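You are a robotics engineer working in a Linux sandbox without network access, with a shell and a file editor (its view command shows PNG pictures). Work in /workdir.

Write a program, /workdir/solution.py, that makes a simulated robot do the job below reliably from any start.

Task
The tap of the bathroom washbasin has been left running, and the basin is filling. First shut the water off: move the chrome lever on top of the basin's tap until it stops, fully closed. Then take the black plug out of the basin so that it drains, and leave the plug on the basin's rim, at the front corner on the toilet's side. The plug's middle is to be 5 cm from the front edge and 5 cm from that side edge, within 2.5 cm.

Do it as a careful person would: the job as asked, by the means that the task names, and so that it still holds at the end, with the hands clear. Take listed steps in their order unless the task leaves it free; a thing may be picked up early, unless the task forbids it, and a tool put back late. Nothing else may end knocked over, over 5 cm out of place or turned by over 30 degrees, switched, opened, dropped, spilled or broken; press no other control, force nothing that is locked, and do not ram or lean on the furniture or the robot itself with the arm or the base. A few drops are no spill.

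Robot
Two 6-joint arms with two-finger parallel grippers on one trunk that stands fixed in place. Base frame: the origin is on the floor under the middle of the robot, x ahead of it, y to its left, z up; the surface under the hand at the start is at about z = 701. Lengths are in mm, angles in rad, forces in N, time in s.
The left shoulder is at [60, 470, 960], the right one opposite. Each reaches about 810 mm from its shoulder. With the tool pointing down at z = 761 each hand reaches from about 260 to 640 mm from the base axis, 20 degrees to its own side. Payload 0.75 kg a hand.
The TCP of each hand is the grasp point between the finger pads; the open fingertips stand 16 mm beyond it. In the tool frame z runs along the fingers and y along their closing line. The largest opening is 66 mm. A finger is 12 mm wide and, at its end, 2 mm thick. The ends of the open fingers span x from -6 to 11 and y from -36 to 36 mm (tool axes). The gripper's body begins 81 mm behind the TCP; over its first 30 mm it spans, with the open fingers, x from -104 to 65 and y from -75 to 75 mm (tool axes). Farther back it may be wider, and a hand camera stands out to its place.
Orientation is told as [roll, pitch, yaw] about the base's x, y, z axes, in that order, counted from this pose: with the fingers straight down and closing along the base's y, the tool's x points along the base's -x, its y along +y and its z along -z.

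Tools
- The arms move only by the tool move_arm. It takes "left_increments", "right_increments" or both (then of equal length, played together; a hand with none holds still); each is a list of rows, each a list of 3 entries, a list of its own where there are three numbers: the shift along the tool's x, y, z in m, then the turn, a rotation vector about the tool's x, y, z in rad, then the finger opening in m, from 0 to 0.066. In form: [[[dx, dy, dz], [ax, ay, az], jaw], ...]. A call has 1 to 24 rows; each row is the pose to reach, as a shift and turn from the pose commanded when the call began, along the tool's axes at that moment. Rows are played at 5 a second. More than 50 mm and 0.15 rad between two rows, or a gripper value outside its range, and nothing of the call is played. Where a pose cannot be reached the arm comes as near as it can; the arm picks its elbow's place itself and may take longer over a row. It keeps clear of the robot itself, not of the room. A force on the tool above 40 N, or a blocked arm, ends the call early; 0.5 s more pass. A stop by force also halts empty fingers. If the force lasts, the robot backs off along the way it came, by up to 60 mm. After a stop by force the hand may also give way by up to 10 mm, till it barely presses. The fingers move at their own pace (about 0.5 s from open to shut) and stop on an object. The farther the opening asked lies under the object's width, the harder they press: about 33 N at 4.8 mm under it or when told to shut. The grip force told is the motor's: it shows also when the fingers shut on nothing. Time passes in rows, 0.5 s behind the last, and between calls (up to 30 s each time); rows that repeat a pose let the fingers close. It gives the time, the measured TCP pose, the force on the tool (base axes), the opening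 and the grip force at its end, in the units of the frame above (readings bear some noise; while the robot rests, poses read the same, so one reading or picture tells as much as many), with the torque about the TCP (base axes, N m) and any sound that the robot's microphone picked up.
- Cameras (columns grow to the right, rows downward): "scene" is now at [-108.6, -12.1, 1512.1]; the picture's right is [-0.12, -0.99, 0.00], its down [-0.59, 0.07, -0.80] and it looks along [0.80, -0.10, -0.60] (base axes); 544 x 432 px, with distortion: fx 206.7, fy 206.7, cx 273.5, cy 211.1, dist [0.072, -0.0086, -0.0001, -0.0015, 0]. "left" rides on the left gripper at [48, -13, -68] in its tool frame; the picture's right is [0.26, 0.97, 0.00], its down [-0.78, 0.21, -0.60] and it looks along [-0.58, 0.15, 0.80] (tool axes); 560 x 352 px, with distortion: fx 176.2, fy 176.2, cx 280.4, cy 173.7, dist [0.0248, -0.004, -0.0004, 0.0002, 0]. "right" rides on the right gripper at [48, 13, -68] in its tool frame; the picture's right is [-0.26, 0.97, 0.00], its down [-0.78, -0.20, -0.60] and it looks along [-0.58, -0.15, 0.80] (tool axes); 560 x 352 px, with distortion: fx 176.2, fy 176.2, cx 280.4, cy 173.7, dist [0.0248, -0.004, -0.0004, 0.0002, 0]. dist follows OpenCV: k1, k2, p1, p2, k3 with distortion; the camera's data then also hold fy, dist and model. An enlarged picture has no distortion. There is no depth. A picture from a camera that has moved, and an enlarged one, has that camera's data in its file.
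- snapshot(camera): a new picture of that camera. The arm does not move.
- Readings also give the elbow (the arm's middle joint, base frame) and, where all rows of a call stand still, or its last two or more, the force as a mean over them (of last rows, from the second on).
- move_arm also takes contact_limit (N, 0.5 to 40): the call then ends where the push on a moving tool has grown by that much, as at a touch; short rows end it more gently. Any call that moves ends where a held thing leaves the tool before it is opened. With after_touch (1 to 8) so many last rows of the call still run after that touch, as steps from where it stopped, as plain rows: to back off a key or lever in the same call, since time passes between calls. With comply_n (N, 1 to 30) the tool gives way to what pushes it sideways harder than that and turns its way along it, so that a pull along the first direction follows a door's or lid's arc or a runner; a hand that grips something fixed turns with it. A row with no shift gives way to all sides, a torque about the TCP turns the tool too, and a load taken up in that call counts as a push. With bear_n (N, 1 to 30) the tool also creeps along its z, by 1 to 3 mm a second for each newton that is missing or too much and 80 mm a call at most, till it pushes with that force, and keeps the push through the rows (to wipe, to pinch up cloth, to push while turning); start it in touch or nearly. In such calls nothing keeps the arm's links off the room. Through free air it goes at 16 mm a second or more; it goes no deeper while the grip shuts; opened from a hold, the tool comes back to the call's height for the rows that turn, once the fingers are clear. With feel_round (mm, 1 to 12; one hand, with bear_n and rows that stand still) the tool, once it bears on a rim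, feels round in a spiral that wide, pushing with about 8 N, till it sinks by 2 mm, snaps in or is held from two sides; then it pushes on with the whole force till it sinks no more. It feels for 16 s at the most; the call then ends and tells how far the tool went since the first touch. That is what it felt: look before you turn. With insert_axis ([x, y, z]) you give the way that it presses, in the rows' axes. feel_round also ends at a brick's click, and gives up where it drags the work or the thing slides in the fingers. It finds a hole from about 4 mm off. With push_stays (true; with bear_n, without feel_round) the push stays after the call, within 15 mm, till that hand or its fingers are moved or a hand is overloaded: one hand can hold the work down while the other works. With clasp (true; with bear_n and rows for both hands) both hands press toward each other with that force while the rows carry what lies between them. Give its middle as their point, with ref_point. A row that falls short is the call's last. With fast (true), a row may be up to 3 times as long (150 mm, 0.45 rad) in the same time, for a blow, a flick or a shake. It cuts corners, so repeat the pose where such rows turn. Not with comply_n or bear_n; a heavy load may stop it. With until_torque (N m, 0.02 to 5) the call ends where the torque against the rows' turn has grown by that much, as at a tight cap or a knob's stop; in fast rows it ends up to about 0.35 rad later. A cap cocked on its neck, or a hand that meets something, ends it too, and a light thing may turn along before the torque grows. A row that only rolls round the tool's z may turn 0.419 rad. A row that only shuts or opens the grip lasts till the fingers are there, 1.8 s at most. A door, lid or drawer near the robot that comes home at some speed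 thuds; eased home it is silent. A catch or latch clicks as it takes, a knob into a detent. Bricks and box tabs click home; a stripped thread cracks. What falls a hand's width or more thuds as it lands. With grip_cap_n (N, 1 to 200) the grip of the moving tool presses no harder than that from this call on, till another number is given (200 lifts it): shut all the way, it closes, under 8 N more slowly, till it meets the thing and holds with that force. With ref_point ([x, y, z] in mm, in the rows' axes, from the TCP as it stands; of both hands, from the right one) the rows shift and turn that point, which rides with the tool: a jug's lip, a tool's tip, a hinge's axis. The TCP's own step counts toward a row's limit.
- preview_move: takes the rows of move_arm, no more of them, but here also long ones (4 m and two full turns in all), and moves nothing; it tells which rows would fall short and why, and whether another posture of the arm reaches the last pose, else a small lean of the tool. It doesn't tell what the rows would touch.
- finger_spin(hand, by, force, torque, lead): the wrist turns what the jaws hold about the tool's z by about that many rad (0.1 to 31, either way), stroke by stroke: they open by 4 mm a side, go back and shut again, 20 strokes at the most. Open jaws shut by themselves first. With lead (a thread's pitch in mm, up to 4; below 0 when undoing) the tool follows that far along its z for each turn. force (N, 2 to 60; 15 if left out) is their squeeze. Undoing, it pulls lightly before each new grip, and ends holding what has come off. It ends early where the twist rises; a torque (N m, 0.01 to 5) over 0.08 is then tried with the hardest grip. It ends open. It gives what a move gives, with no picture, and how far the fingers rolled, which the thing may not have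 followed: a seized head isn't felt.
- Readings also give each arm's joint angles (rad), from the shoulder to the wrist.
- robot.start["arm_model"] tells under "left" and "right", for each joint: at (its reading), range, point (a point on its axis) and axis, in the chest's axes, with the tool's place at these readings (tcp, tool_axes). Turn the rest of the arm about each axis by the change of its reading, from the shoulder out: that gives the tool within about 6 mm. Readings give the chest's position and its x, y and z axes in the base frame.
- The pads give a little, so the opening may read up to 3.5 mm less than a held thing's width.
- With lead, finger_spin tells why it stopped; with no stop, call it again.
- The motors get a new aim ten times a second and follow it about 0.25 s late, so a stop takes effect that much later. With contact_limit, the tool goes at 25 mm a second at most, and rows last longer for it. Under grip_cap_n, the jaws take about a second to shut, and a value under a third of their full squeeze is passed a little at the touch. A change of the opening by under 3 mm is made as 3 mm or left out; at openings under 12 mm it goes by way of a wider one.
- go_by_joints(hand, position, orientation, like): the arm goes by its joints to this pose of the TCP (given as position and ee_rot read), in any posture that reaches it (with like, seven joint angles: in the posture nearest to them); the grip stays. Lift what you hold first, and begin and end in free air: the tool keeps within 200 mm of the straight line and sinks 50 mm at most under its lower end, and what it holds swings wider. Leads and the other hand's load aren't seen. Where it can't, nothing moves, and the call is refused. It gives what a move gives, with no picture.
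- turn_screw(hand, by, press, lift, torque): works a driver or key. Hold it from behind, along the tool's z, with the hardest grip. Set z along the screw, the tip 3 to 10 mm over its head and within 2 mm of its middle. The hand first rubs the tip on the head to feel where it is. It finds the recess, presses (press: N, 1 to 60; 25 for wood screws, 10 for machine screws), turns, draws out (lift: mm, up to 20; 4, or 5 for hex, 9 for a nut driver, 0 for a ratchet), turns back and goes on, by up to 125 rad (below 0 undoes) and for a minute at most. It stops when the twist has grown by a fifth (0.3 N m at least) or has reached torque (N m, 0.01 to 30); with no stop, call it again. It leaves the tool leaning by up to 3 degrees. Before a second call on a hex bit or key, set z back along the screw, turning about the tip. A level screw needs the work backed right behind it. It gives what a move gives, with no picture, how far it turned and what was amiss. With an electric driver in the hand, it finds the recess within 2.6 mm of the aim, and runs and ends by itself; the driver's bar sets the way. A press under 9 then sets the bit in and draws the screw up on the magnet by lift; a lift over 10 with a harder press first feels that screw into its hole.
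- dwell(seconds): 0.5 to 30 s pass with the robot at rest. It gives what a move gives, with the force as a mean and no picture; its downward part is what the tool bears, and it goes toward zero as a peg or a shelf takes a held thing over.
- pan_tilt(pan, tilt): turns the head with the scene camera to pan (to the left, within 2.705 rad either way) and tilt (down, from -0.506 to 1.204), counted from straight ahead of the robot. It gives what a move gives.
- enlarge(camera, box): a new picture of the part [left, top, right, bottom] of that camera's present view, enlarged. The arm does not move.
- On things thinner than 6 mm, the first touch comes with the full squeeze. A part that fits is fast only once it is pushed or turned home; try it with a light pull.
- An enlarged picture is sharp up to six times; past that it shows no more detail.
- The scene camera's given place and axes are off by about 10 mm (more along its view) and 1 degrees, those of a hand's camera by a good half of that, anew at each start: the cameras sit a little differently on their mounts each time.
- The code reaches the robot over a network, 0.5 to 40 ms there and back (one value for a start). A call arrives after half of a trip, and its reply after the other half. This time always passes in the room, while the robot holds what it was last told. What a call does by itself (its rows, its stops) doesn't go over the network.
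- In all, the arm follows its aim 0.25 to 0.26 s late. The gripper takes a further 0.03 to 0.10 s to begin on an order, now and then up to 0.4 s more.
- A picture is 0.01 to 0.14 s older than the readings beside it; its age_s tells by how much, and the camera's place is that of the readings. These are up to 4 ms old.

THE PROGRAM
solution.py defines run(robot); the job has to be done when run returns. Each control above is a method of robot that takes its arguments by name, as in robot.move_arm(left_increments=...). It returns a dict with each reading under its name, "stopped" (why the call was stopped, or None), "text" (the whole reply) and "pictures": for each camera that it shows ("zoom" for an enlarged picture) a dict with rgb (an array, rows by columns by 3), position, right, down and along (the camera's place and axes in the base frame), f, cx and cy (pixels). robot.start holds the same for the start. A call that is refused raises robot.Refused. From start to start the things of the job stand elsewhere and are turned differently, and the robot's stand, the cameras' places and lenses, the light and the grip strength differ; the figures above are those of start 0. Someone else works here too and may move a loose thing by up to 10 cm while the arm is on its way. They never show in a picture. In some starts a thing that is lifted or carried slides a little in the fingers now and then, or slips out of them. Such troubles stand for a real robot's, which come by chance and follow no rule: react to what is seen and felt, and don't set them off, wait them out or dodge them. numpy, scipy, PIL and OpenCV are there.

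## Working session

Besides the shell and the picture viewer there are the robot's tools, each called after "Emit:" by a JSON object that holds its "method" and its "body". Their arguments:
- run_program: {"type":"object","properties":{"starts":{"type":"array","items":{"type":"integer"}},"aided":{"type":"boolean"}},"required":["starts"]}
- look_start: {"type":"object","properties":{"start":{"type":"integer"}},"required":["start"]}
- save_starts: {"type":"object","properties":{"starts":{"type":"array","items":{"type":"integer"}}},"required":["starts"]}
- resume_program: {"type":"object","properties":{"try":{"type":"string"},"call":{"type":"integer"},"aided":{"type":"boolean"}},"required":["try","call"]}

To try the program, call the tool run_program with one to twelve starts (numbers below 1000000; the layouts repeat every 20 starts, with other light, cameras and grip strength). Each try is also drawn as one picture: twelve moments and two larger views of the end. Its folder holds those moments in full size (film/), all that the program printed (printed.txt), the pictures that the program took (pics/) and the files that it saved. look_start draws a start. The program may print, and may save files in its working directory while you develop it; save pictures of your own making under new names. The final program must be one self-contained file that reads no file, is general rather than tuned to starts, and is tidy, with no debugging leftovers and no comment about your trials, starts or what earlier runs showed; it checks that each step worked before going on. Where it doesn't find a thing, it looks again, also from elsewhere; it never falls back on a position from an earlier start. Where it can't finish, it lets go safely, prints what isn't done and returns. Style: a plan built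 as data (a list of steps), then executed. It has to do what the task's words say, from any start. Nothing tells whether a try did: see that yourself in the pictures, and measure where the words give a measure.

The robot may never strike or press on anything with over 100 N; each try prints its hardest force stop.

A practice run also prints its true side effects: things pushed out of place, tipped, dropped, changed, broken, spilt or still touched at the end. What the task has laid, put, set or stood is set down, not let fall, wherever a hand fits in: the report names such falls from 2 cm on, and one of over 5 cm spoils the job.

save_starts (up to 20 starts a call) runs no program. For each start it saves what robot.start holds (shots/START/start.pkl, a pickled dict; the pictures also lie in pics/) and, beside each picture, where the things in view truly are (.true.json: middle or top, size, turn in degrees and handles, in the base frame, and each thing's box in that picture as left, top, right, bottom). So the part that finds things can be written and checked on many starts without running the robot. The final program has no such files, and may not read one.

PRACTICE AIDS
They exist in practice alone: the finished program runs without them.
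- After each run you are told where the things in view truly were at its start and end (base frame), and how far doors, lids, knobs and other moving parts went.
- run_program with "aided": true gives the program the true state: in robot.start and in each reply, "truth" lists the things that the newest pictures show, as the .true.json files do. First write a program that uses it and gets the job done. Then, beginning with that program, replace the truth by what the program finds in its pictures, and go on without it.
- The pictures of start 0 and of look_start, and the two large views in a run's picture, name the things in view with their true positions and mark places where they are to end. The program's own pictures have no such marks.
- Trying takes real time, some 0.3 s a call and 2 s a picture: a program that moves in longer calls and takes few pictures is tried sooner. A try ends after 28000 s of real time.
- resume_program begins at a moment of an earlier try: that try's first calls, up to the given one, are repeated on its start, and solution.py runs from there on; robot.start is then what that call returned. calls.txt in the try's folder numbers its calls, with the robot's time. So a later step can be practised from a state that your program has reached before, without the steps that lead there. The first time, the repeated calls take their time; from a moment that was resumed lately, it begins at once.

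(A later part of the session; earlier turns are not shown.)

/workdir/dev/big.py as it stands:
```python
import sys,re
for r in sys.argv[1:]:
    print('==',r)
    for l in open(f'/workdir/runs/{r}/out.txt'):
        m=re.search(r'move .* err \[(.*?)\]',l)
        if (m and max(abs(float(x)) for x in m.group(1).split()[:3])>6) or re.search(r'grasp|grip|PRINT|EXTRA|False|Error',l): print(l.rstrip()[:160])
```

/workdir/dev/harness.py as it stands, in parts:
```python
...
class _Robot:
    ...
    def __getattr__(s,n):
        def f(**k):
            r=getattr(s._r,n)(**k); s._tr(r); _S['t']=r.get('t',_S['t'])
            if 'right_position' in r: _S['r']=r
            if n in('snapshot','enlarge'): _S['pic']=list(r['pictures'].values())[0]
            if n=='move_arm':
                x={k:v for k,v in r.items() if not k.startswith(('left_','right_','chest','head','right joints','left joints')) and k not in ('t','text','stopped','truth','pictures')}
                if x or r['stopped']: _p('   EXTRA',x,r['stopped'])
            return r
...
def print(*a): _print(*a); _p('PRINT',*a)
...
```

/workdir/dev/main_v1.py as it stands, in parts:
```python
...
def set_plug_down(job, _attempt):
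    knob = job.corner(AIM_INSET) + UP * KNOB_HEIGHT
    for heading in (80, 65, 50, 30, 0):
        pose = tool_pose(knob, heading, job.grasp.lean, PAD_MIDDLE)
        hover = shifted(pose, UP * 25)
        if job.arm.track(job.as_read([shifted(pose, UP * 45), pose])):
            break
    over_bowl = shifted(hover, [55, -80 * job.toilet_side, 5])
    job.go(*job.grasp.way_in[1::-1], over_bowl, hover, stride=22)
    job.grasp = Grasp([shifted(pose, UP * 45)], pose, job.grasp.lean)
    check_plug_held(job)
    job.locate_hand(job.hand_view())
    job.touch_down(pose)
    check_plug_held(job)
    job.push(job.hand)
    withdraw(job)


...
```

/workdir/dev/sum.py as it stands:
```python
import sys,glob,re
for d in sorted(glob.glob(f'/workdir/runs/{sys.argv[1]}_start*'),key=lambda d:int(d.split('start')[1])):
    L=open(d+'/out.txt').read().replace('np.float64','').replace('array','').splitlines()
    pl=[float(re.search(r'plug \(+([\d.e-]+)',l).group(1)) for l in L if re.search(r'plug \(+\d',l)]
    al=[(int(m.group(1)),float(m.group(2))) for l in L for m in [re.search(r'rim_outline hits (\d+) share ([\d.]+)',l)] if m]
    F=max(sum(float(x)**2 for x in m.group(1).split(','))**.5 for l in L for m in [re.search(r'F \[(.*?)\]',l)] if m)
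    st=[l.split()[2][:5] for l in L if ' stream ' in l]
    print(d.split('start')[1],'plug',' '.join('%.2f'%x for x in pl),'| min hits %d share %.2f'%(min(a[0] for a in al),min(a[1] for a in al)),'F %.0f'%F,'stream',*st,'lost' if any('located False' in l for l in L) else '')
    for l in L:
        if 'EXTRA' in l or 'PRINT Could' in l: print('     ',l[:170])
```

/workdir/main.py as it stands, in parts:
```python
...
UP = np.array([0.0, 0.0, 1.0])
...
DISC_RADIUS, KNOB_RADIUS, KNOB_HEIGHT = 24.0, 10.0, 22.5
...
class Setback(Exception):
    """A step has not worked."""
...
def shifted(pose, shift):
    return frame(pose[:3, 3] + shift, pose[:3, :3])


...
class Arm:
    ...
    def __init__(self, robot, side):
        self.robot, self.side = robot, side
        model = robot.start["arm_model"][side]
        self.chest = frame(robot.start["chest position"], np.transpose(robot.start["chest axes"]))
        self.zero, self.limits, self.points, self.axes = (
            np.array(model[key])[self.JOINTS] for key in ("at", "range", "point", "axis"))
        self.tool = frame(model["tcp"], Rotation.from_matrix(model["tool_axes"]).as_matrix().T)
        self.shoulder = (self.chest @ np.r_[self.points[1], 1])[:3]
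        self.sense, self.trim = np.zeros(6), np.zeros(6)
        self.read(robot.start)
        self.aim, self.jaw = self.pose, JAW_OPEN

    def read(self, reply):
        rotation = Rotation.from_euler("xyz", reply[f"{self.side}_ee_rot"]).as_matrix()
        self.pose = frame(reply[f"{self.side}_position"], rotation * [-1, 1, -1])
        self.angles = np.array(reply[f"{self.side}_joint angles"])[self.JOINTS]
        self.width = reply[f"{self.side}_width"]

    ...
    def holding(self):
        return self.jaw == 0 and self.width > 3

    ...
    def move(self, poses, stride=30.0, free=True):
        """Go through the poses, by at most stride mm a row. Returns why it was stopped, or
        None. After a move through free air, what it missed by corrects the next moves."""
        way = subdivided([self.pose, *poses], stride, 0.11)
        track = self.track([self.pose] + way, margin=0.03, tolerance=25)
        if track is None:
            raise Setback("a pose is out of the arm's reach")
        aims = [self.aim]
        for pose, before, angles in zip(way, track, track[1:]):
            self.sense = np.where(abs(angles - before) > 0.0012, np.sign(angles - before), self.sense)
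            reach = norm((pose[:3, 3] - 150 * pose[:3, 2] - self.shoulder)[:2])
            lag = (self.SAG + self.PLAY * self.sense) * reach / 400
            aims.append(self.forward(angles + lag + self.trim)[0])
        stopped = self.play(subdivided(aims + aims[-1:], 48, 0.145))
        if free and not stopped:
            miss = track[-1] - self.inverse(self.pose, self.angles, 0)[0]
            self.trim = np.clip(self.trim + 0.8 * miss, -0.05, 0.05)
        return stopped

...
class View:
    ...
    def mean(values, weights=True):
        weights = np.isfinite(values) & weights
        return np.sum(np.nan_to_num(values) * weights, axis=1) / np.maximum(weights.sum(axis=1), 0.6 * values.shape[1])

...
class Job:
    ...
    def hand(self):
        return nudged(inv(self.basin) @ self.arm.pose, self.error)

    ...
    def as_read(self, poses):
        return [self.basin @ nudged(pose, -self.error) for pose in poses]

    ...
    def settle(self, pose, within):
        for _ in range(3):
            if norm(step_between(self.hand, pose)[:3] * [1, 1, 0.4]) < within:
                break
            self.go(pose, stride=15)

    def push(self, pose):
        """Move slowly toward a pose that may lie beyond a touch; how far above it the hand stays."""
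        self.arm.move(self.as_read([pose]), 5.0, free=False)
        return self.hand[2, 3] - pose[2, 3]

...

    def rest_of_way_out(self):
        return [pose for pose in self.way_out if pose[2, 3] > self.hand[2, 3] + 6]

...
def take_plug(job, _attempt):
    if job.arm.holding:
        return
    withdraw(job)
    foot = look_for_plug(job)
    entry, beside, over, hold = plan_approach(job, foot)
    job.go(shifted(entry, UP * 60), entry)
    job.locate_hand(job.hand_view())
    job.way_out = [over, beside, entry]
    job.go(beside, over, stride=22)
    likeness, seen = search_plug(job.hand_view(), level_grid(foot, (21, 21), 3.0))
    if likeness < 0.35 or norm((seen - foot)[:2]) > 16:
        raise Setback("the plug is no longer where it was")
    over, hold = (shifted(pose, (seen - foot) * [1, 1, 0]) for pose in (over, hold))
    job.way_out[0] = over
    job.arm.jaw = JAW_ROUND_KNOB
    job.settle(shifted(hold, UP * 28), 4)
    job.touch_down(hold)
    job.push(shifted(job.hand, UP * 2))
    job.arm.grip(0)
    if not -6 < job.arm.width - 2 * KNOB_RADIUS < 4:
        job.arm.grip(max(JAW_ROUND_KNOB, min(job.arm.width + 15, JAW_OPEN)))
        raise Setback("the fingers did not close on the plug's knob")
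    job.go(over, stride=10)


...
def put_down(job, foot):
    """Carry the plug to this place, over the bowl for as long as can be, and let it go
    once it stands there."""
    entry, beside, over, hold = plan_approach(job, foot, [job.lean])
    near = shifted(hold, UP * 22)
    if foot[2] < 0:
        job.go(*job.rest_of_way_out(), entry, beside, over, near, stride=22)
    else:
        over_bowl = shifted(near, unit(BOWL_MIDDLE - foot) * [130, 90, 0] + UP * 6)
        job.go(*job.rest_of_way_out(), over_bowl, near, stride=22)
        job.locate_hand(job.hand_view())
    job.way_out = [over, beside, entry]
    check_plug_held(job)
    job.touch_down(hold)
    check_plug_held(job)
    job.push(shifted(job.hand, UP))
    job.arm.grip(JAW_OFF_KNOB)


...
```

```bash
cd /workdir; python3 dev/sum.py 013 | grep -v "EXTRA {'stopped" | sed 's/the commanded pose is now the measured one//'; grep -h PLACED runs/013_start*/out.txt | sed 's/.*TRUE//; s/tilt//' | tr -d '\n'
```

```text
25 plug 0.94 0.89 0.99 0.99 0.90 0.99 0.92 0.98 0.97 0.87 0.98 0.88 0.98 0.98 0.86 0.98 0.94 0.98 | min hits 42 share 0.77 F 33 stream 0.004 
      185.9    EXTRA {'stops so far': '1, the hardest at 40 N', 'stopped in row 5 (right hand)': 'the force on the tool passed its limit at 40 N (the readings are from after th
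      186.8    EXTRA {'stops so far': '1, the hardest at 40 N'} None
      188.1    EXTRA {'stops so far': '1, the hardest at 40 N'} None
      191.5    EXTRA {'stops so far': '1, the hardest at 40 N'} None
      194.4    EXTRA {'stops so far': '1, the hardest at 40 N'} None
      198.1    EXTRA {'stops so far': '1, the hardest at 40 N'} None
      200.5    EXTRA {'stops so far': '1, the hardest at 40 N'} None
      201.5    EXTRA {'stops so far': '1, the hardest at 40 N'} None
      202.6    EXTRA {'stops so far': '1, the hardest at 40 N'} None
      204.2    EXTRA {'stops so far': '1, the hardest at 40 N'} None
      205.2    EXTRA {'stops so far': '1, the hardest at 40 N'} None
      206.5    EXTRA {'stops so far': '1, the hardest at 40 N'} None
      208.2    EXTRA {'stops so far': '1, the hardest at 40 N'} None
      213.6    EXTRA {'stops so far': '1, the hardest at 40 N'} None
      214.9    EXTRA {'stops so far': '1, the hardest at 40 N'} None
      216.3    EXTRA {'stops so far': '1, the hardest at 40 N'} None
      217.2    EXTRA {'stops so far': '1, the hardest at 40 N'} None
      218.5    EXTRA {'stops so far': '1, the hardest at 40 N'} None
      220.3    EXTRA {'stops so far': '1, the hardest at 40 N'} None
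      224.0    EXTRA {'stops so far': '1, the hardest at 40 N'} None
26 plug 0.86 0.71 1.00 1.00 0.86 1.00 0.87 1.00 1.00 0.86 0.99 0.67 1.00 0.90 1.00 1.00 0.86 1.00 0.82 1.00 | min hits 26 share 0.77 F 32 stream 0.004 
      160.4 PRINT Could not 4 the plug has to be taken anew for that TRUE [ -68.  -72. -139.] tilt 0
28 plug 0.97 0.72 0.99 0.99 0.90 0.99 0.79 1.00 0.99 0.89 1.00 0.92 1.00 1.00 0.90 1.00 0.92 1.00 | min hits 41 share 0.83 F 31 stream 0.001 
29 plug 0.86 0.79 1.00 1.00 0.91 0.14 0.90 0.80 1.00 1.00 0.94 1.00 0.92 1.00 1.00 0.94 1.00 0.97 1.00 | min hits 35 share 0.73 F 32 stream 0.003 
31 plug 0.98 0.79 0.99 0.99 0.90 0.51 0.82 1.00 1.00 0.91 0.14 0.92 0.79 1.00 1.00 0.90 0.99 0.87 1.00 | min hits 41 share 0.79 F 36 stream 0.002 
       74.6    EXTRA {'stops so far': '1, the hardest at 40 N', 'stopped in row 5 (right hand)': 'the force on the tool passed its limit at 40 N (the readings are from after th
       75.5    EXTRA {'stops so far': '1, the hardest at 40 N'} None
       76.9    EXTRA {'stops so far': '1, the hardest at 40 N'} None
       79.6    EXTRA {'stops so far': '1, the hardest at 40 N'} None
       82.1    EXTRA {'stops so far': '1, the hardest at 40 N'} None
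       85.5    EXTRA {'stops so far': '1, the hardest at 40 N'} None
       87.7    EXTRA {'stops so far': '1, the hardest at 40 N'} None
       88.9    EXTRA {'stops so far': '1, the hardest at 40 N'} None
       90.0    EXTRA {'stops so far': '1, the hardest at 40 N'} None
       91.3    EXTRA {'stops so far': '1, the hardest at 40 N'} None
       92.3    EXTRA {'stops so far': '1, the hardest at 40 N'} None
       93.8    EXTRA {'stops so far': '1, the hardest at 40 N'} None
       95.3    EXTRA {'stops so far': '1, the hardest at 40 N'} None
      100.7    EXTRA {'stops so far': '1, the hardest at 40 N'} None
      101.7    EXTRA {'stops so far': '1, the hardest at 40 N'} None
      102.7    EXTRA {'stops so far': '1, the hardest at 40 N'} None
      104.0    EXTRA {'stops so far': '1, the hardest at 40 N'} None
      104.9    EXTRA {'stops so far': '1, the hardest at 40 N'} None
      106.3    EXTRA {'stops so far': '1, the hardest at 40 N'} None
      108.0    EXTRA {'stops so far': '1, the hardest at 40 N'} None
      111.7    EXTRA {'stops so far': '1, the hardest at 40 N'} None
      116.3    EXTRA {'stops so far': '1, the hardest at 40 N'} None
      117.5    EXTRA {'stops so far': '1, the hardest at 40 N'} None
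      118.5    EXTRA {'stops so far': '1, the hardest at 40 N'} None
      119.6    EXTRA {'stops so far': '1, the hardest at 40 N'} None
      120.9    EXTRA {'stops so far': '1, the hardest at 40 N'} None
      121.8    EXTRA {'stops so far': '1, the hardest at 40 N'} None
      123.2    EXTRA {'stops so far': '1, the hardest at 40 N'} None
      124.7    EXTRA {'stops so far': '1, the hardest at 40 N'} None
      130.1    EXTRA {'stops so far': '1, the hardest at 40 N'} None
      131.4    EXTRA {'stops so far': '1, the hardest at 40 N'} None
      132.6    EXTRA {'stops so far': '1, the hardest at 40 N'} None
      134.1    EXTRA {'stops so far': '1, the hardest at 40 N'} None
      135.0    EXTRA {'stops so far': '1, the hardest at 40 N'} None
      136.3    EXTRA {'stops so far': '1, the hardest at 40 N'} None
      139.1    EXTRA {'stops so far': '1, the hardest at 40 N'} None
      141.8    EXTRA {'stops so far': '1, the hardest at 40 N'} None
      142.8    EXTRA {'stops so far': '1, the hardest at 40 N'} None
      146.2    EXTRA {'stops so far': '1, the hardest at 40 N'} None
      148.4    EXTRA {'stops so far': '1, the hardest at 40 N'} None
      149.4    EXTRA {'stops so far': '1, the hardest at 40 N'} None
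      150.6    EXTRA {'stops so far': '1, the hardest at 40 N'} None
      151.9    EXTRA {'stops so far': '1, the hardest at 40 N'} None
      152.9    EXTRA {'stops so far': '1, the hardest at 40 N'} None
      154.2    EXTRA {'stops so far': '1, the hardest at 40 N'} None
      155.8    EXTRA {'stops so far': '1, the hardest at 40 N'} None
      161.1    EXTRA {'stops so far': '1, the hardest at 40 N'} None
      162.1    EXTRA {'stops so far': '1, the hardest at 40 N'} None
      163.1    EXTRA {'stops so far': '1, the hardest at 40 N'} None
      164.4    EXTRA {'stops so far': '1, the hardest at 40 N'} None
      165.4    EXTRA {'stops so far': '1, the hardest at 40 N'} None
      166.7    EXTRA {'stops so far': '1, the hardest at 40 N'} None
      168.4    EXTRA {'stops so far': '1, the hardest at 40 N'} None
      172.1    EXTRA {'stops so far': '1, the hardest at 40 N'} None
      176.7    EXTRA {'stops so far': '1, the hardest at 40 N'} None
      178.0    EXTRA {'stops so far': '1, the hardest at 40 N'} None
      179.0    EXTRA {'stops so far': '1, the hardest at 40 N'} None
      180.1    EXTRA {'stops so far': '1, the hardest at 40 N'} None
      181.7    EXTRA {'stops so far': '1, the hardest at 40 N'} None
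      182.6    EXTRA {'stops so far': '1, the hardest at 40 N'} None
      183.9    EXTRA {'stops so far': '1, the hardest at 40 N'} None
      185.6    EXTRA {'stops so far': '1, the hardest at 40 N'} None
      191.0    EXTRA {'stops so far': '1, the hardest at 40 N'} None
      192.4    EXTRA {'stops so far': '1, the hardest at 40 N'} None
      193.5    EXTRA {'stops so far': '1, the hardest at 40 N'} None
      195.0    EXTRA {'stops so far': '1, the hardest at 40 N'} None
      195.9    EXTRA {'stops so far': '1, the hardest at 40 N'} None
      197.3    EXTRA {'stops so far': '1, the hardest at 40 N'} None
      200.8    EXTRA {'stops so far': '1, the hardest at 40 N'} None
      202.9    EXTRA {'stops so far': '1, the hardest at 40 N'} None
      206.5    EXTRA {'stops so far': '1, the hardest at 40 N'} None
      209.5    EXTRA {'stops so far': '1, the hardest at 40 N'} None
      210.5    EXTRA {'stops so far': '1, the hardest at 40 N'} None
      211.6    EXTRA {'stops so far': '1, the hardest at 40 N'} None
      213.0    EXTRA {'stops so far': '1, the hardest at 40 N'} None
      214.1    EXTRA {'stops so far': '1, the hardest at 40 N'} None
      215.0    EXTRA {'stops so far': '1, the hardest at 40 N'} None
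      216.3    EXTRA {'stops so far': '1, the hardest at 40 N'} None
      218.1    EXTRA {'stops so far': '1, the hardest at 40 N'} None
      223.4    EXTRA {'stops so far': '1, the hardest at 40 N'} None
      224.6    EXTRA {'stops so far': '1, the hardest at 40 N'} None
      225.6    EXTRA {'stops so far': '1, the hardest at 40 N'} None
      227.1    EXTRA {'stops so far': '1, the hardest at 40 N'} None
      228.3    EXTRA {'stops so far': '1, the hardest at 40 N'} None
      229.6    EXTRA {'stops so far': '1, the hardest at 40 N'} None
      231.3    EXTRA {'stops so far': '1, the hardest at 40 N'} None
      235.1    EXTRA {'stops so far': '1, the hardest at 40 N'} None
32 plug 0.98 0.83 1.00 1.00 0.89 0.11 0.62 0.71 1.00 1.00 0.89 1.00 0.90 1.00 1.00 0.91 1.00 0.85 1.00 | min hits 26 share 0.75 F 31 stream 0.001 
       69.0    EXTRA {'stops so far': '1, the hardest at 40 N', 'stopped in row 6 (right hand)': 'the force on the tool passed its limit at 40 N (the readings are from after th
       69.9    EXTRA {'stops so far': '1, the hardest at 40 N'} None
       71.2    EXTRA {'stops so far': '1, the hardest at 40 N'} None
       73.9    EXTRA {'stops so far': '1, the hardest at 40 N'} None
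       76.8    EXTRA {'stops so far': '1, the hardest at 40 N'} None
       77.8    EXTRA {'stops so far': '1, the hardest at 40 N'} None
       81.4    EXTRA {'stops so far': '1, the hardest at 40 N'} None
       83.6    EXTRA {'stops so far': '1, the hardest at 40 N'} None
       84.5    EXTRA {'stops so far': '1, the hardest at 40 N'} None
       85.6    EXTRA {'stops so far': '1, the hardest at 40 N'} None
       87.1    EXTRA {'stops so far': '1, the hardest at 40 N'} None
       88.1    EXTRA {'stops so far': '1, the hardest at 40 N'} None
       89.4    EXTRA {'stops so far': '1, the hardest at 40 N'} None
       90.9    EXTRA {'stops so far': '1, the hardest at 40 N'} None
       96.1    EXTRA {'stops so far': '1, the hardest at 40 N'} None
       97.1    EXTRA {'stops so far': '1, the hardest at 40 N'} None
       98.4    EXTRA {'stops so far': '1, the hardest at 40 N'} None
       99.3    EXTRA {'stops so far': '1, the hardest at 40 N'} None
      100.4    EXTRA {'stops so far': '1, the hardest at 40 N'} None
      102.1    EXTRA {'stops so far': '1, the hardest at 40 N'} None
      105.8    EXTRA {'stops so far': '1, the hardest at 40 N'} None
      110.3    EXTRA {'stops so far': '1, the hardest at 40 N'} None
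      111.5    EXTRA {'stops so far': '1, the hardest at 40 N'} None
      112.4    EXTRA {'stops so far': '1, the hardest at 40 N'} None
      113.5    EXTRA {'stops so far': '1, the hardest at 40 N'} None
      115.1    EXTRA {'stops so far': '1, the hardest at 40 N'} None
      116.0    EXTRA {'stops so far': '1, the hardest at 40 N'} None
      117.3    EXTRA {'stops so far': '1, the hardest at 40 N'} None
      118.8    EXTRA {'stops so far': '1, the hardest at 40 N'} None
      124.2    EXTRA {'stops so far': '1, the hardest at 40 N'} None
      125.9    EXTRA {'stops so far': '1, the hardest at 40 N'} None
      126.8    EXTRA {'stops so far': '1, the hardest at 40 N'} None
      127.7    EXTRA {'stops so far': '1, the hardest at 40 N'} None
      128.8    EXTRA {'stops so far': '2, the hardest at 40 N', 'stopped in row 3 (right hand)': 'the force on the tool passed its limit at 40 N (the readings are from after th
      129.7    EXTRA {'stops so far': '2, the hardest at 40 N'} None
      131.0    EXTRA {'stops so far': '2, the hardest at 40 N'} None
      133.7    EXTRA {'stops so far': '2, the hardest at 40 N'} None
      136.2    EXTRA {'stops so far': '2, the hardest at 40 N'} None
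      139.5    EXTRA {'stops so far': '2, the hardest at 40 N'} None
      141.8    EXTRA {'stops so far': '2, the hardest at 40 N'} None
      143.0    EXTRA {'stops so far': '2, the hardest at 40 N'} None
      144.1    EXTRA {'stops so far': '2, the hardest at 40 N'} None
      145.4    EXTRA {'stops so far': '2, the hardest at 40 N'} None
      146.3    EXTRA {'stops so far': '2, the hardest at 40 N'} None
      147.7    EXTRA {'stops so far': '2, the hardest at 40 N'} None
      149.6    EXTRA {'stops so far': '2, the hardest at 40 N'} None
      154.9    EXTRA {'stops so far': '2, the hardest at 40 N'} None
      156.3    EXTRA {'stops so far': '2, the hardest at 40 N'} None
      157.6    EXTRA {'stops so far': '2, the hardest at 40 N'} None
      158.9    EXTRA {'stops so far': '2, the hardest at 40 N'} None
      159.8    EXTRA {'stops so far': '2, the hardest at 40 N'} None
      161.1    EXTRA {'stops so far': '2, the hardest at 40 N'} None
      162.8    EXTRA {'stops so far': '2, the hardest at 40 N'} None
      166.5    EXTRA {'stops so far': '2, the hardest at 40 N'} None
      171.0    EXTRA {'stops so far': '2, the hardest at 40 N'} None
      172.2    EXTRA {'stops so far': '2, the hardest at 40 N'} None
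      173.2    EXTRA {'stops so far': '2, the hardest at 40 N'} None
      174.3    EXTRA {'stops so far': '2, the hardest at 40 N'} None
      175.8    EXTRA {'stops so far': '2, the hardest at 40 N'} None
      176.7    EXTRA {'stops so far': '2, the hardest at 40 N'} None
      178.2    EXTRA {'stops so far': '2, the hardest at 40 N'} None
      179.7    EXTRA {'stops so far': '2, the hardest at 40 N'} None
      185.1    EXTRA {'stops so far': '2, the hardest at 40 N'} None
      186.4    EXTRA {'stops so far': '2, the hardest at 40 N'} None
      187.3    EXTRA {'stops so far': '2, the hardest at 40 N'} None
      188.2    EXTRA {'stops so far': '2, the hardest at 40 N'} None
      189.2    EXTRA {'stops so far': '2, the hardest at 40 N'} None
      190.5    EXTRA {'stops so far': '3, the hardest at 40 N', 'stopped in row 5 (right hand)': 'the force on the tool passed its limit at 40 N (the readings are from after th
      191.4    EXTRA {'stops so far': '3, the hardest at 40 N'} None
      192.8    EXTRA {'stops so far': '3, the hardest at 40 N'} None
      195.7    EXTRA {'stops so far': '3, the hardest at 40 N'} None
      199.6    EXTRA {'stops so far': '3, the hardest at 40 N'} None
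      204.3    EXTRA {'stops so far': '3, the hardest at 40 N'} None
      206.7    EXTRA {'stops so far': '3, the hardest at 40 N'} None
      207.7    EXTRA {'stops so far': '3, the hardest at 40 N'} None
      208.8    EXTRA {'stops so far': '3, the hardest at 40 N'} None
      209.7    EXTRA {'stops so far': '3, the hardest at 40 N'} None
      210.6    EXTRA {'stops so far': '3, the hardest at 40 N'} None
      211.9    EXTRA {'stops so far': '3, the hardest at 40 N'} None
      212.8    EXTRA {'stops so far': '3, the hardest at 40 N'} None
      214.1    EXTRA {'stops so far': '3, the hardest at 40 N'} None
      215.6    EXTRA {'stops so far': '3, the hardest at 40 N'} None
      221.0    EXTRA {'stops so far': '3, the hardest at 40 N'} None
      222.5    EXTRA {'stops so far': '3, the hardest at 40 N'} None
      223.5    EXTRA {'stops so far': '3, the hardest at 40 N'} None
      224.8    EXTRA {'stops so far': '3, the hardest at 40 N'} None
      225.8    EXTRA {'stops so far': '3, the hardest at 40 N'} None
      227.1    EXTRA {'stops so far': '3, the hardest at 40 N'} None
      228.6    EXTRA {'stops so far': '3, the hardest at 40 N'} None
      232.3    EXTRA {'stops so far': '3, the hardest at 40 N'} None
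33 plug 1.00 0.11 0.99 0.91 0.99 0.99 0.93 1.00 0.94 0.99 1.00 0.95 1.00 0.89 1.00 0.99 0.94 0.93 0.79 1.00 | min hits 35 share 0.73 F 36 stream 0.004 
       23.6 PRINT Could not 0 the plug is no longer where it was TRUE [ -61.  -65. -138.] tilt 0
      142.5    EXTRA {'stops so far': '1, the hardest at 40 N', 'stopped in row 5 (right hand)': 'the force on the tool passed its limit at 40 N (the readings are from after th
      143.4    EXTRA {'stops so far': '1, the hardest at 40 N'} None
      144.7    EXTRA {'stops so far': '1, the hardest at 40 N'} None
      147.5    EXTRA {'stops so far': '1, the hardest at 40 N'} None
      149.4    EXTRA {'stops so far': '1, the hardest at 40 N'} None
      151.7    EXTRA {'stops so far': '1, the hardest at 40 N'} None
      153.9    EXTRA {'stops so far': '1, the hardest at 40 N'} None
      155.1    EXTRA {'stops so far': '1, the hardest at 40 N'} None
      156.2    EXTRA {'stops so far': '1, the hardest at 40 N'} None
      157.6    EXTRA {'stops so far': '1, the hardest at 40 N'} None
      158.5    EXTRA {'stops so far': '1, the hardest at 40 N'} None
      159.8    EXTRA {'stops so far': '1, the hardest at 40 N'} None
      161.5    EXTRA {'stops so far': '1, the hardest at 40 N'} None
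      166.9    EXTRA {'stops so far': '1, the hardest at 40 N'} None
      167.8    EXTRA {'stops so far': '1, the hardest at 40 N'} None
      168.9    EXTRA {'stops so far': '1, the hardest at 40 N'} None
      170.2    EXTRA {'stops so far': '1, the hardest at 40 N'} None
      171.2    EXTRA {'stops so far': '1, the hardest at 40 N'} None
      172.6    EXTRA {'stops so far': '1, the hardest at 40 N'} None
      174.3    EXTRA {'stops so far': '1, the hardest at 40 N'} None
      178.0    EXTRA {'stops so far': '1, the hardest at 40 N'} None
      182.5    EXTRA {'stops so far': '1, the hardest at 40 N'} None
      183.8    EXTRA {'stops so far': '1, the hardest at 40 N'} None
      184.7    EXTRA {'stops so far': '1, the hardest at 40 N'} None
      185.9    EXTRA {'stops so far': '1, the hardest at 40 N'} None
      187.2    EXTRA {'stops so far': '1, the hardest at 40 N'} None
      188.1    EXTRA {'stops so far': '1, the hardest at 40 N'} None
      189.4    EXTRA {'stops so far': '1, the hardest at 40 N'} None
      191.0    EXTRA {'stops so far': '1, the hardest at 40 N'} None
      196.4    EXTRA {'stops so far': '1, the hardest at 40 N'} None
      197.1    EXTRA {'stops so far': '1, the hardest at 40 N'} None
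      198.2    EXTRA {'stops so far': '1, the hardest at 40 N'} None
      199.8    EXTRA {'stops so far': '1, the hardest at 40 N'} None
      200.7    EXTRA {'stops so far': '1, the hardest at 40 N'} None
      202.0    EXTRA {'stops so far': '1, the hardest at 40 N'} None
      204.9    EXTRA {'stops so far': '1, the hardest at 40 N'} None
      207.3    EXTRA {'stops so far': '1, the hardest at 40 N'} None
      210.2    EXTRA {'stops so far': '1, the hardest at 40 N'} None
      212.8    EXTRA {'stops so far': '1, the hardest at 40 N'} None
      213.8    EXTRA {'stops so far': '1, the hardest at 40 N'} None
      214.9    EXTRA {'stops so far': '1, the hardest at 40 N'} None
      216.2    EXTRA {'stops so far': '1, the hardest at 40 N'} None
      217.2    EXTRA {'stops so far': '1, the hardest at 40 N'} None
      218.5    EXTRA {'stops so far': '1, the hardest at 40 N'} None
      220.0    EXTRA {'stops so far': '1, the hardest at 40 N'} None
      225.4    EXTRA {'stops so far': '1, the hardest at 40 N'} None
      226.4    EXTRA {'stops so far': '1, the hardest at 40 N'} None
      228.0    EXTRA {'stops so far': '1, the hardest at 40 N'} None
      228.9    EXTRA {'stops so far': '1, the hardest at 40 N'} None
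      230.2    EXTRA {'stops so far': '1, the hardest at 40 N'} None
      232.0    EXTRA {'stops so far': '1, the hardest at 40 N'} None
      235.7    EXTRA {'stops so far': '1, the hardest at 40 N'} None
34 plug 0.93 0.68 1.00 1.00 0.87 1.00 0.88 1.00 1.00 0.90 1.00 0.88 1.00 1.00 0.92 1.00 0.90 1.00 | min hits 35 share 0.67 F 39 stream 0.005 
      122.1 PRINT Could not 3 the hand has no room there TRUE [-173.  251.   37.] tilt 1
35 plug 0.88 0.60 1.00 1.00 0.88 1.00 0.07 1.00 0.88 1.00 1.00 0.89 1.00 0.93 1.00 1.00 0.88 1.00 0.93 1.00 | min hits 29 share 0.64 F 31 stream 0.002 
       81.2 PRINT Could not 2 the plug is no longer where it was TRUE [ -64.   63. -139.] tilt 0
36 plug 0.90 0.73 1.00 1.00 0.92 1.00 0.92 1.00 1.00 0.92 1.00 0.92 0.09 0.75 0.67 1.00 1.00 0.91 1.00 0.96 1.00 | min hits 54 share 0.78 F 38 stream 0.010 
      123.8 PRINT Could not 3 stopped in row 1 (right hand): the held thing left the tool;  TRUE [-169.  253.    0.] tilt 0
 [-176.  251.    0.]  0 [-170.  251.    0.]  0 [-174.  252.    0.]  0 [-178.  253.    0.]  0 [-174.  254.    0.]  0 [-170.  248.    0.]  0 [-171.  246.    0.]  0 [-174.  253.    0.]  0 [-173.  253.    0.]  0 [-174.  251.    0.]  0 [-172.  251.    0.]  0 [-169.  249.    0.]  0 [-174.  259.    0.]  0 [-170.  252.    0.]  0 [-174.  256.    0.]  0 [-174.  252.    0.]  0 [-178.  254.    0.]  0 [-177.  251.    0.]  0 [-172.  254.    0.]  0 [-174.  250.    0.]  0 [-172.  252.    0.]  0 [-174.  253.    0.]  0 [-171.  254.    0.]  0 [-174.  251.    0.]  0 [-169.  250.    0.]  0 [-171.  256.    0.]  0 [-175.  251.    0.]  0 [-169.  260.    0.]  0 [-172.  256.    0.]  0 [-173.  254.    0.]  0 [-176.  256.    0.]  0 [-176.  258.    0.]  0 [-174.  252.    0.]  0 [-174.  250.    0.]  0 [-175.  249.    0.]  0 [-178.  247.    0.]  0 [-173.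  257.    0.]  0 [-172.  253.    0.]  0 [-178.  260.    0.]  0 [-173.  251.    0.]  0
```

```bash
cd /workdir && sed -i "s/k not in ('t','text',/not k.startswith('stop') and k not in ('t','text',/" dev/harness.py && sed -i "s/if 'EXTRA' in l or 'PRINT Could' in l/if ('EXTRA' in l and 'stops so far' not in l) or 'PRINT Could' in l/" dev/sum.py && sed -i "s/|EXTRA|/|/" dev/big.py; f(){ grep -v EXTRA runs/013_start$1/out.txt | awk -v a=$2 -v b=$3 '$1>=a && $1<=b' | cut -c1-150; echo; }; f 25 183 188.1; f 31 72 77;  f 32 127 131; f 36 118 124
```

```text
184.1 move r [476.1 -74.6 732.1] err [-1.1  0.2  0.7 -0.1  0.1 -0.1] F [2.3, 1.4, 7.4] w 19.4 TRUE [  29.   99. -135.] tilt 1
185.9 push r [476.1 -74.6 717.1] err [ 1.1  6.1 14.2  0.5 -0.6  0.1] F [-8.4, -8.8, 3.5] w 19.4 TRUE [  32.  105. -136.] tilt 7
186.8 push r [477.2 -68.5 732.3] err [ 0.4  2.3  5.3  0.7 -0.2  0. ] F [13.9, 15.0, -11.2] w 19.4 TRUE [  32.  108. -130.] tilt 7
188.1 grip 31.0 [477.8 -67.  737.7] w 31.5 0.0 TRUE [  30.  106. -136.] tilt 6

 73.0 move r [ 335.3 -272.8  736.3] err [ 1.5  1.3  3.6  0.7 -0.5 -0.2] F [6.3, 1.8, 7.7] w 18.7 TRUE [-104.  -96. -134.] tilt 6
 74.6 push r [ 335.3 -272.8  721.3] err [ 3.   4.5 15.   1.1 -0.5 -0.9] F [2.9, 1.0, 5.1] w 19.1 TRUE [-102.  -94. -136.] tilt 6
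 75.5 push r [ 338.3 -268.3  737.3] err [ 0.6 -0.2  0.  -0.  -0.1 -0. ] F [10.5, 3.7, -11.8] w 17.6 TRUE [-101.  -95. -136.] tilt 4
 76.9 grip 31.0 [ 339.5 -267.4  738.1] w 30.6 0.1 TRUE [-100.  -95. -136.] tilt 5

127.7 move r [ 475.  -271.1  730.7] err [ 1.8  0.6  4.  -0.  -0.5  0.2] F [-17.0, -11.0, 15.1] w 18.9 TRUE [  26.  -92. -136.] tilt 3
128.8 push r [ 475.  -271.1  715.7] err [ 1.4  1.3 18.4  0.1 -0.1  0.3] F [-3.3, -1.5, 2.4] w 18.9 TRUE [  26.  -92. -137.] tilt 4
129.7 push r [ 476.4 -269.8  735.1] err [ 1.6  0.8  3.1  0.1 -0.5  0.2] F [10.5, 5.7, -9.4] w 18.9 TRUE [  28.  -91. -133.] tilt 5
131.0 grip 31.0 [ 478.  -268.2  738.7] w 30.9 0.0 TRUE [  26.  -91. -137.] tilt 4

119.2 push r [325.   77.8 864.7] err [ 0.6  1.3  5.9  0.4 -0.2  0.1] F [2.0, 2.6, 12.0] w 36.7 TRUE [-171.  254.    0.] tilt 0
120.1 push r [325.6  79.1 872.6] err [ 1.4  1.9  4.9  0.3 -0.2  0.1] F [1.0, 0.1, -8.5] w 37.0 TRUE [-171.  254.    0.] tilt 0
121.4 grip 0 [326.5  81.5 878.7] w 18.9 25.2 TRUE [-172.  255.    2.] tilt 0
122.9 move r [325.   77.8 911.7] err [ 2.3  0.9  5.8  0.4 -0.4 -0.2] F [0.3, -0.2, -7.9] w 7.7 TRUE [-172.  252.   18.] tilt 8
122.9 TARGET [ -97.2  113.  -138.3]
122.9 grasp [-17.5  30.3 -93.7] [-97.9 114.1  70. ] gap 21.3 cpu 0.04
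123.8 move r [398.4 -63.2 753.4] err [-71.3 141.8 164.2  -2.8   2.  -45. ] F [-8.4, -14.7, -4.3] w 0.0 TRUE [-169.  253.    0.] tilt 0
123.8 PRINT Could not 3 stopped in row 1 (right hand): the held thing left the tool; the commanded pose is now the measured one TRUE [-169.  253.    0
```

```bash
cd /workdir && python3 - <<'E'
s=open('main.py').read()
def rep(a,b):
    global s
    assert s.count(a)==1,(s.count(a),a)
    s=s.replace(a,b)
def between(a,b,new):
    global s
    i=s.index(a); j=s.index(b,i); s=s[:i]+new+s[j:]
between("    def push(self, pose):","    def rest_of_way_out",'''    def push(self, *poses):
        """Move slowly toward a pose that may lie beyond a touch; how far above it the hand stays."""
        self.arm.move(self.as_read(poses), 5.0, free=False)
        return self.hand[2, 3] - poses[-1][2, 3]

    def touch_down(self, pose):
        """Lower the hand until something near this pose holds it up."""
        self.settle(shifted(pose, UP * 14), 2.5)
        for depth in range(-5, 26, 5):
            if self.push(shifted(pose, -UP * depth)) > 4.5:
                return
        raise Setback("the hand felt nothing where it should have touched")

''')
rep("    job.push(shifted(job.hand, UP * 2))\n","    job.push(shifted(job.hand, UP * 9), shifted(job.hand, UP * 2))  # from above, for the friction\n")
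rep("job.push(shifted(job.hand, UP))","job.push(job.hand)")
rep("self.jaw == 0 and self.width > 3","self.jaw == 0 and self.width > KNOB_RADIUS")
rep("near = shifted(hold, UP * 22)","near = shifted(hold, UP * 24)")
rep("self.sense, self.trim = np.zeros(6), np.zeros(6)\n","self.sense, self.trim, self.friction = np.zeros(6), np.zeros(6), self.FRICTION\n")
rep("lag = (self.SAG + self.PLAY * self.sense)","lag = (self.SAG + self.friction * self.sense)")
s=s.replace("PLAY","FRICTION")
rep("""            self.trim = np.clip(self.trim + 0.8 * miss, -0.05, 0.05)
""","""            self.trim = np.clip(self.trim + 0.55 * miss, -0.05, 0.05)
            self.friction = np.clip(self.friction + 0.25 * miss * self.sense, 0, 2 * self.FRICTION)
""")
open('main.py','w').write(s)
E
cat > dev/errs.py <<'E'
import sys,glob,re,numpy as np
np.set_printoptions(precision=1,suppress=True,linewidth=200)
for r in sys.argv[1:]:
    E=[];G=[]
    for f in glob.glob(f'/workdir/runs/{r}_start*/out.txt'):
        L=[l for l in open(f) if 'EXTRA' not in l]
        for k,l in enumerate(L):
            m=re.search(r'move r .* err \[(.*?)\]',l)
            if m: E.append(np.linalg.norm(np.array(m.group(1).split(),float)[:3]))
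            if ' grip 0' in l:
                a=np.array(re.search(r'\[(.*?)\]',L[k-1]).group(1).split(),float); b=np.array(re.search(r'\[(.*?)\]',l).group(1).split(),float); G.append(b-a)
    G=np.array(G); print(r,'move miss',np.percentile(E,[50,90,99]),'grip miss mean',G.mean(0),'sd',G.std(0),'max',abs(G).max(0),len(G))
E
cat main.py dev/harness.py > solution.py
```

```text
(no output)
```

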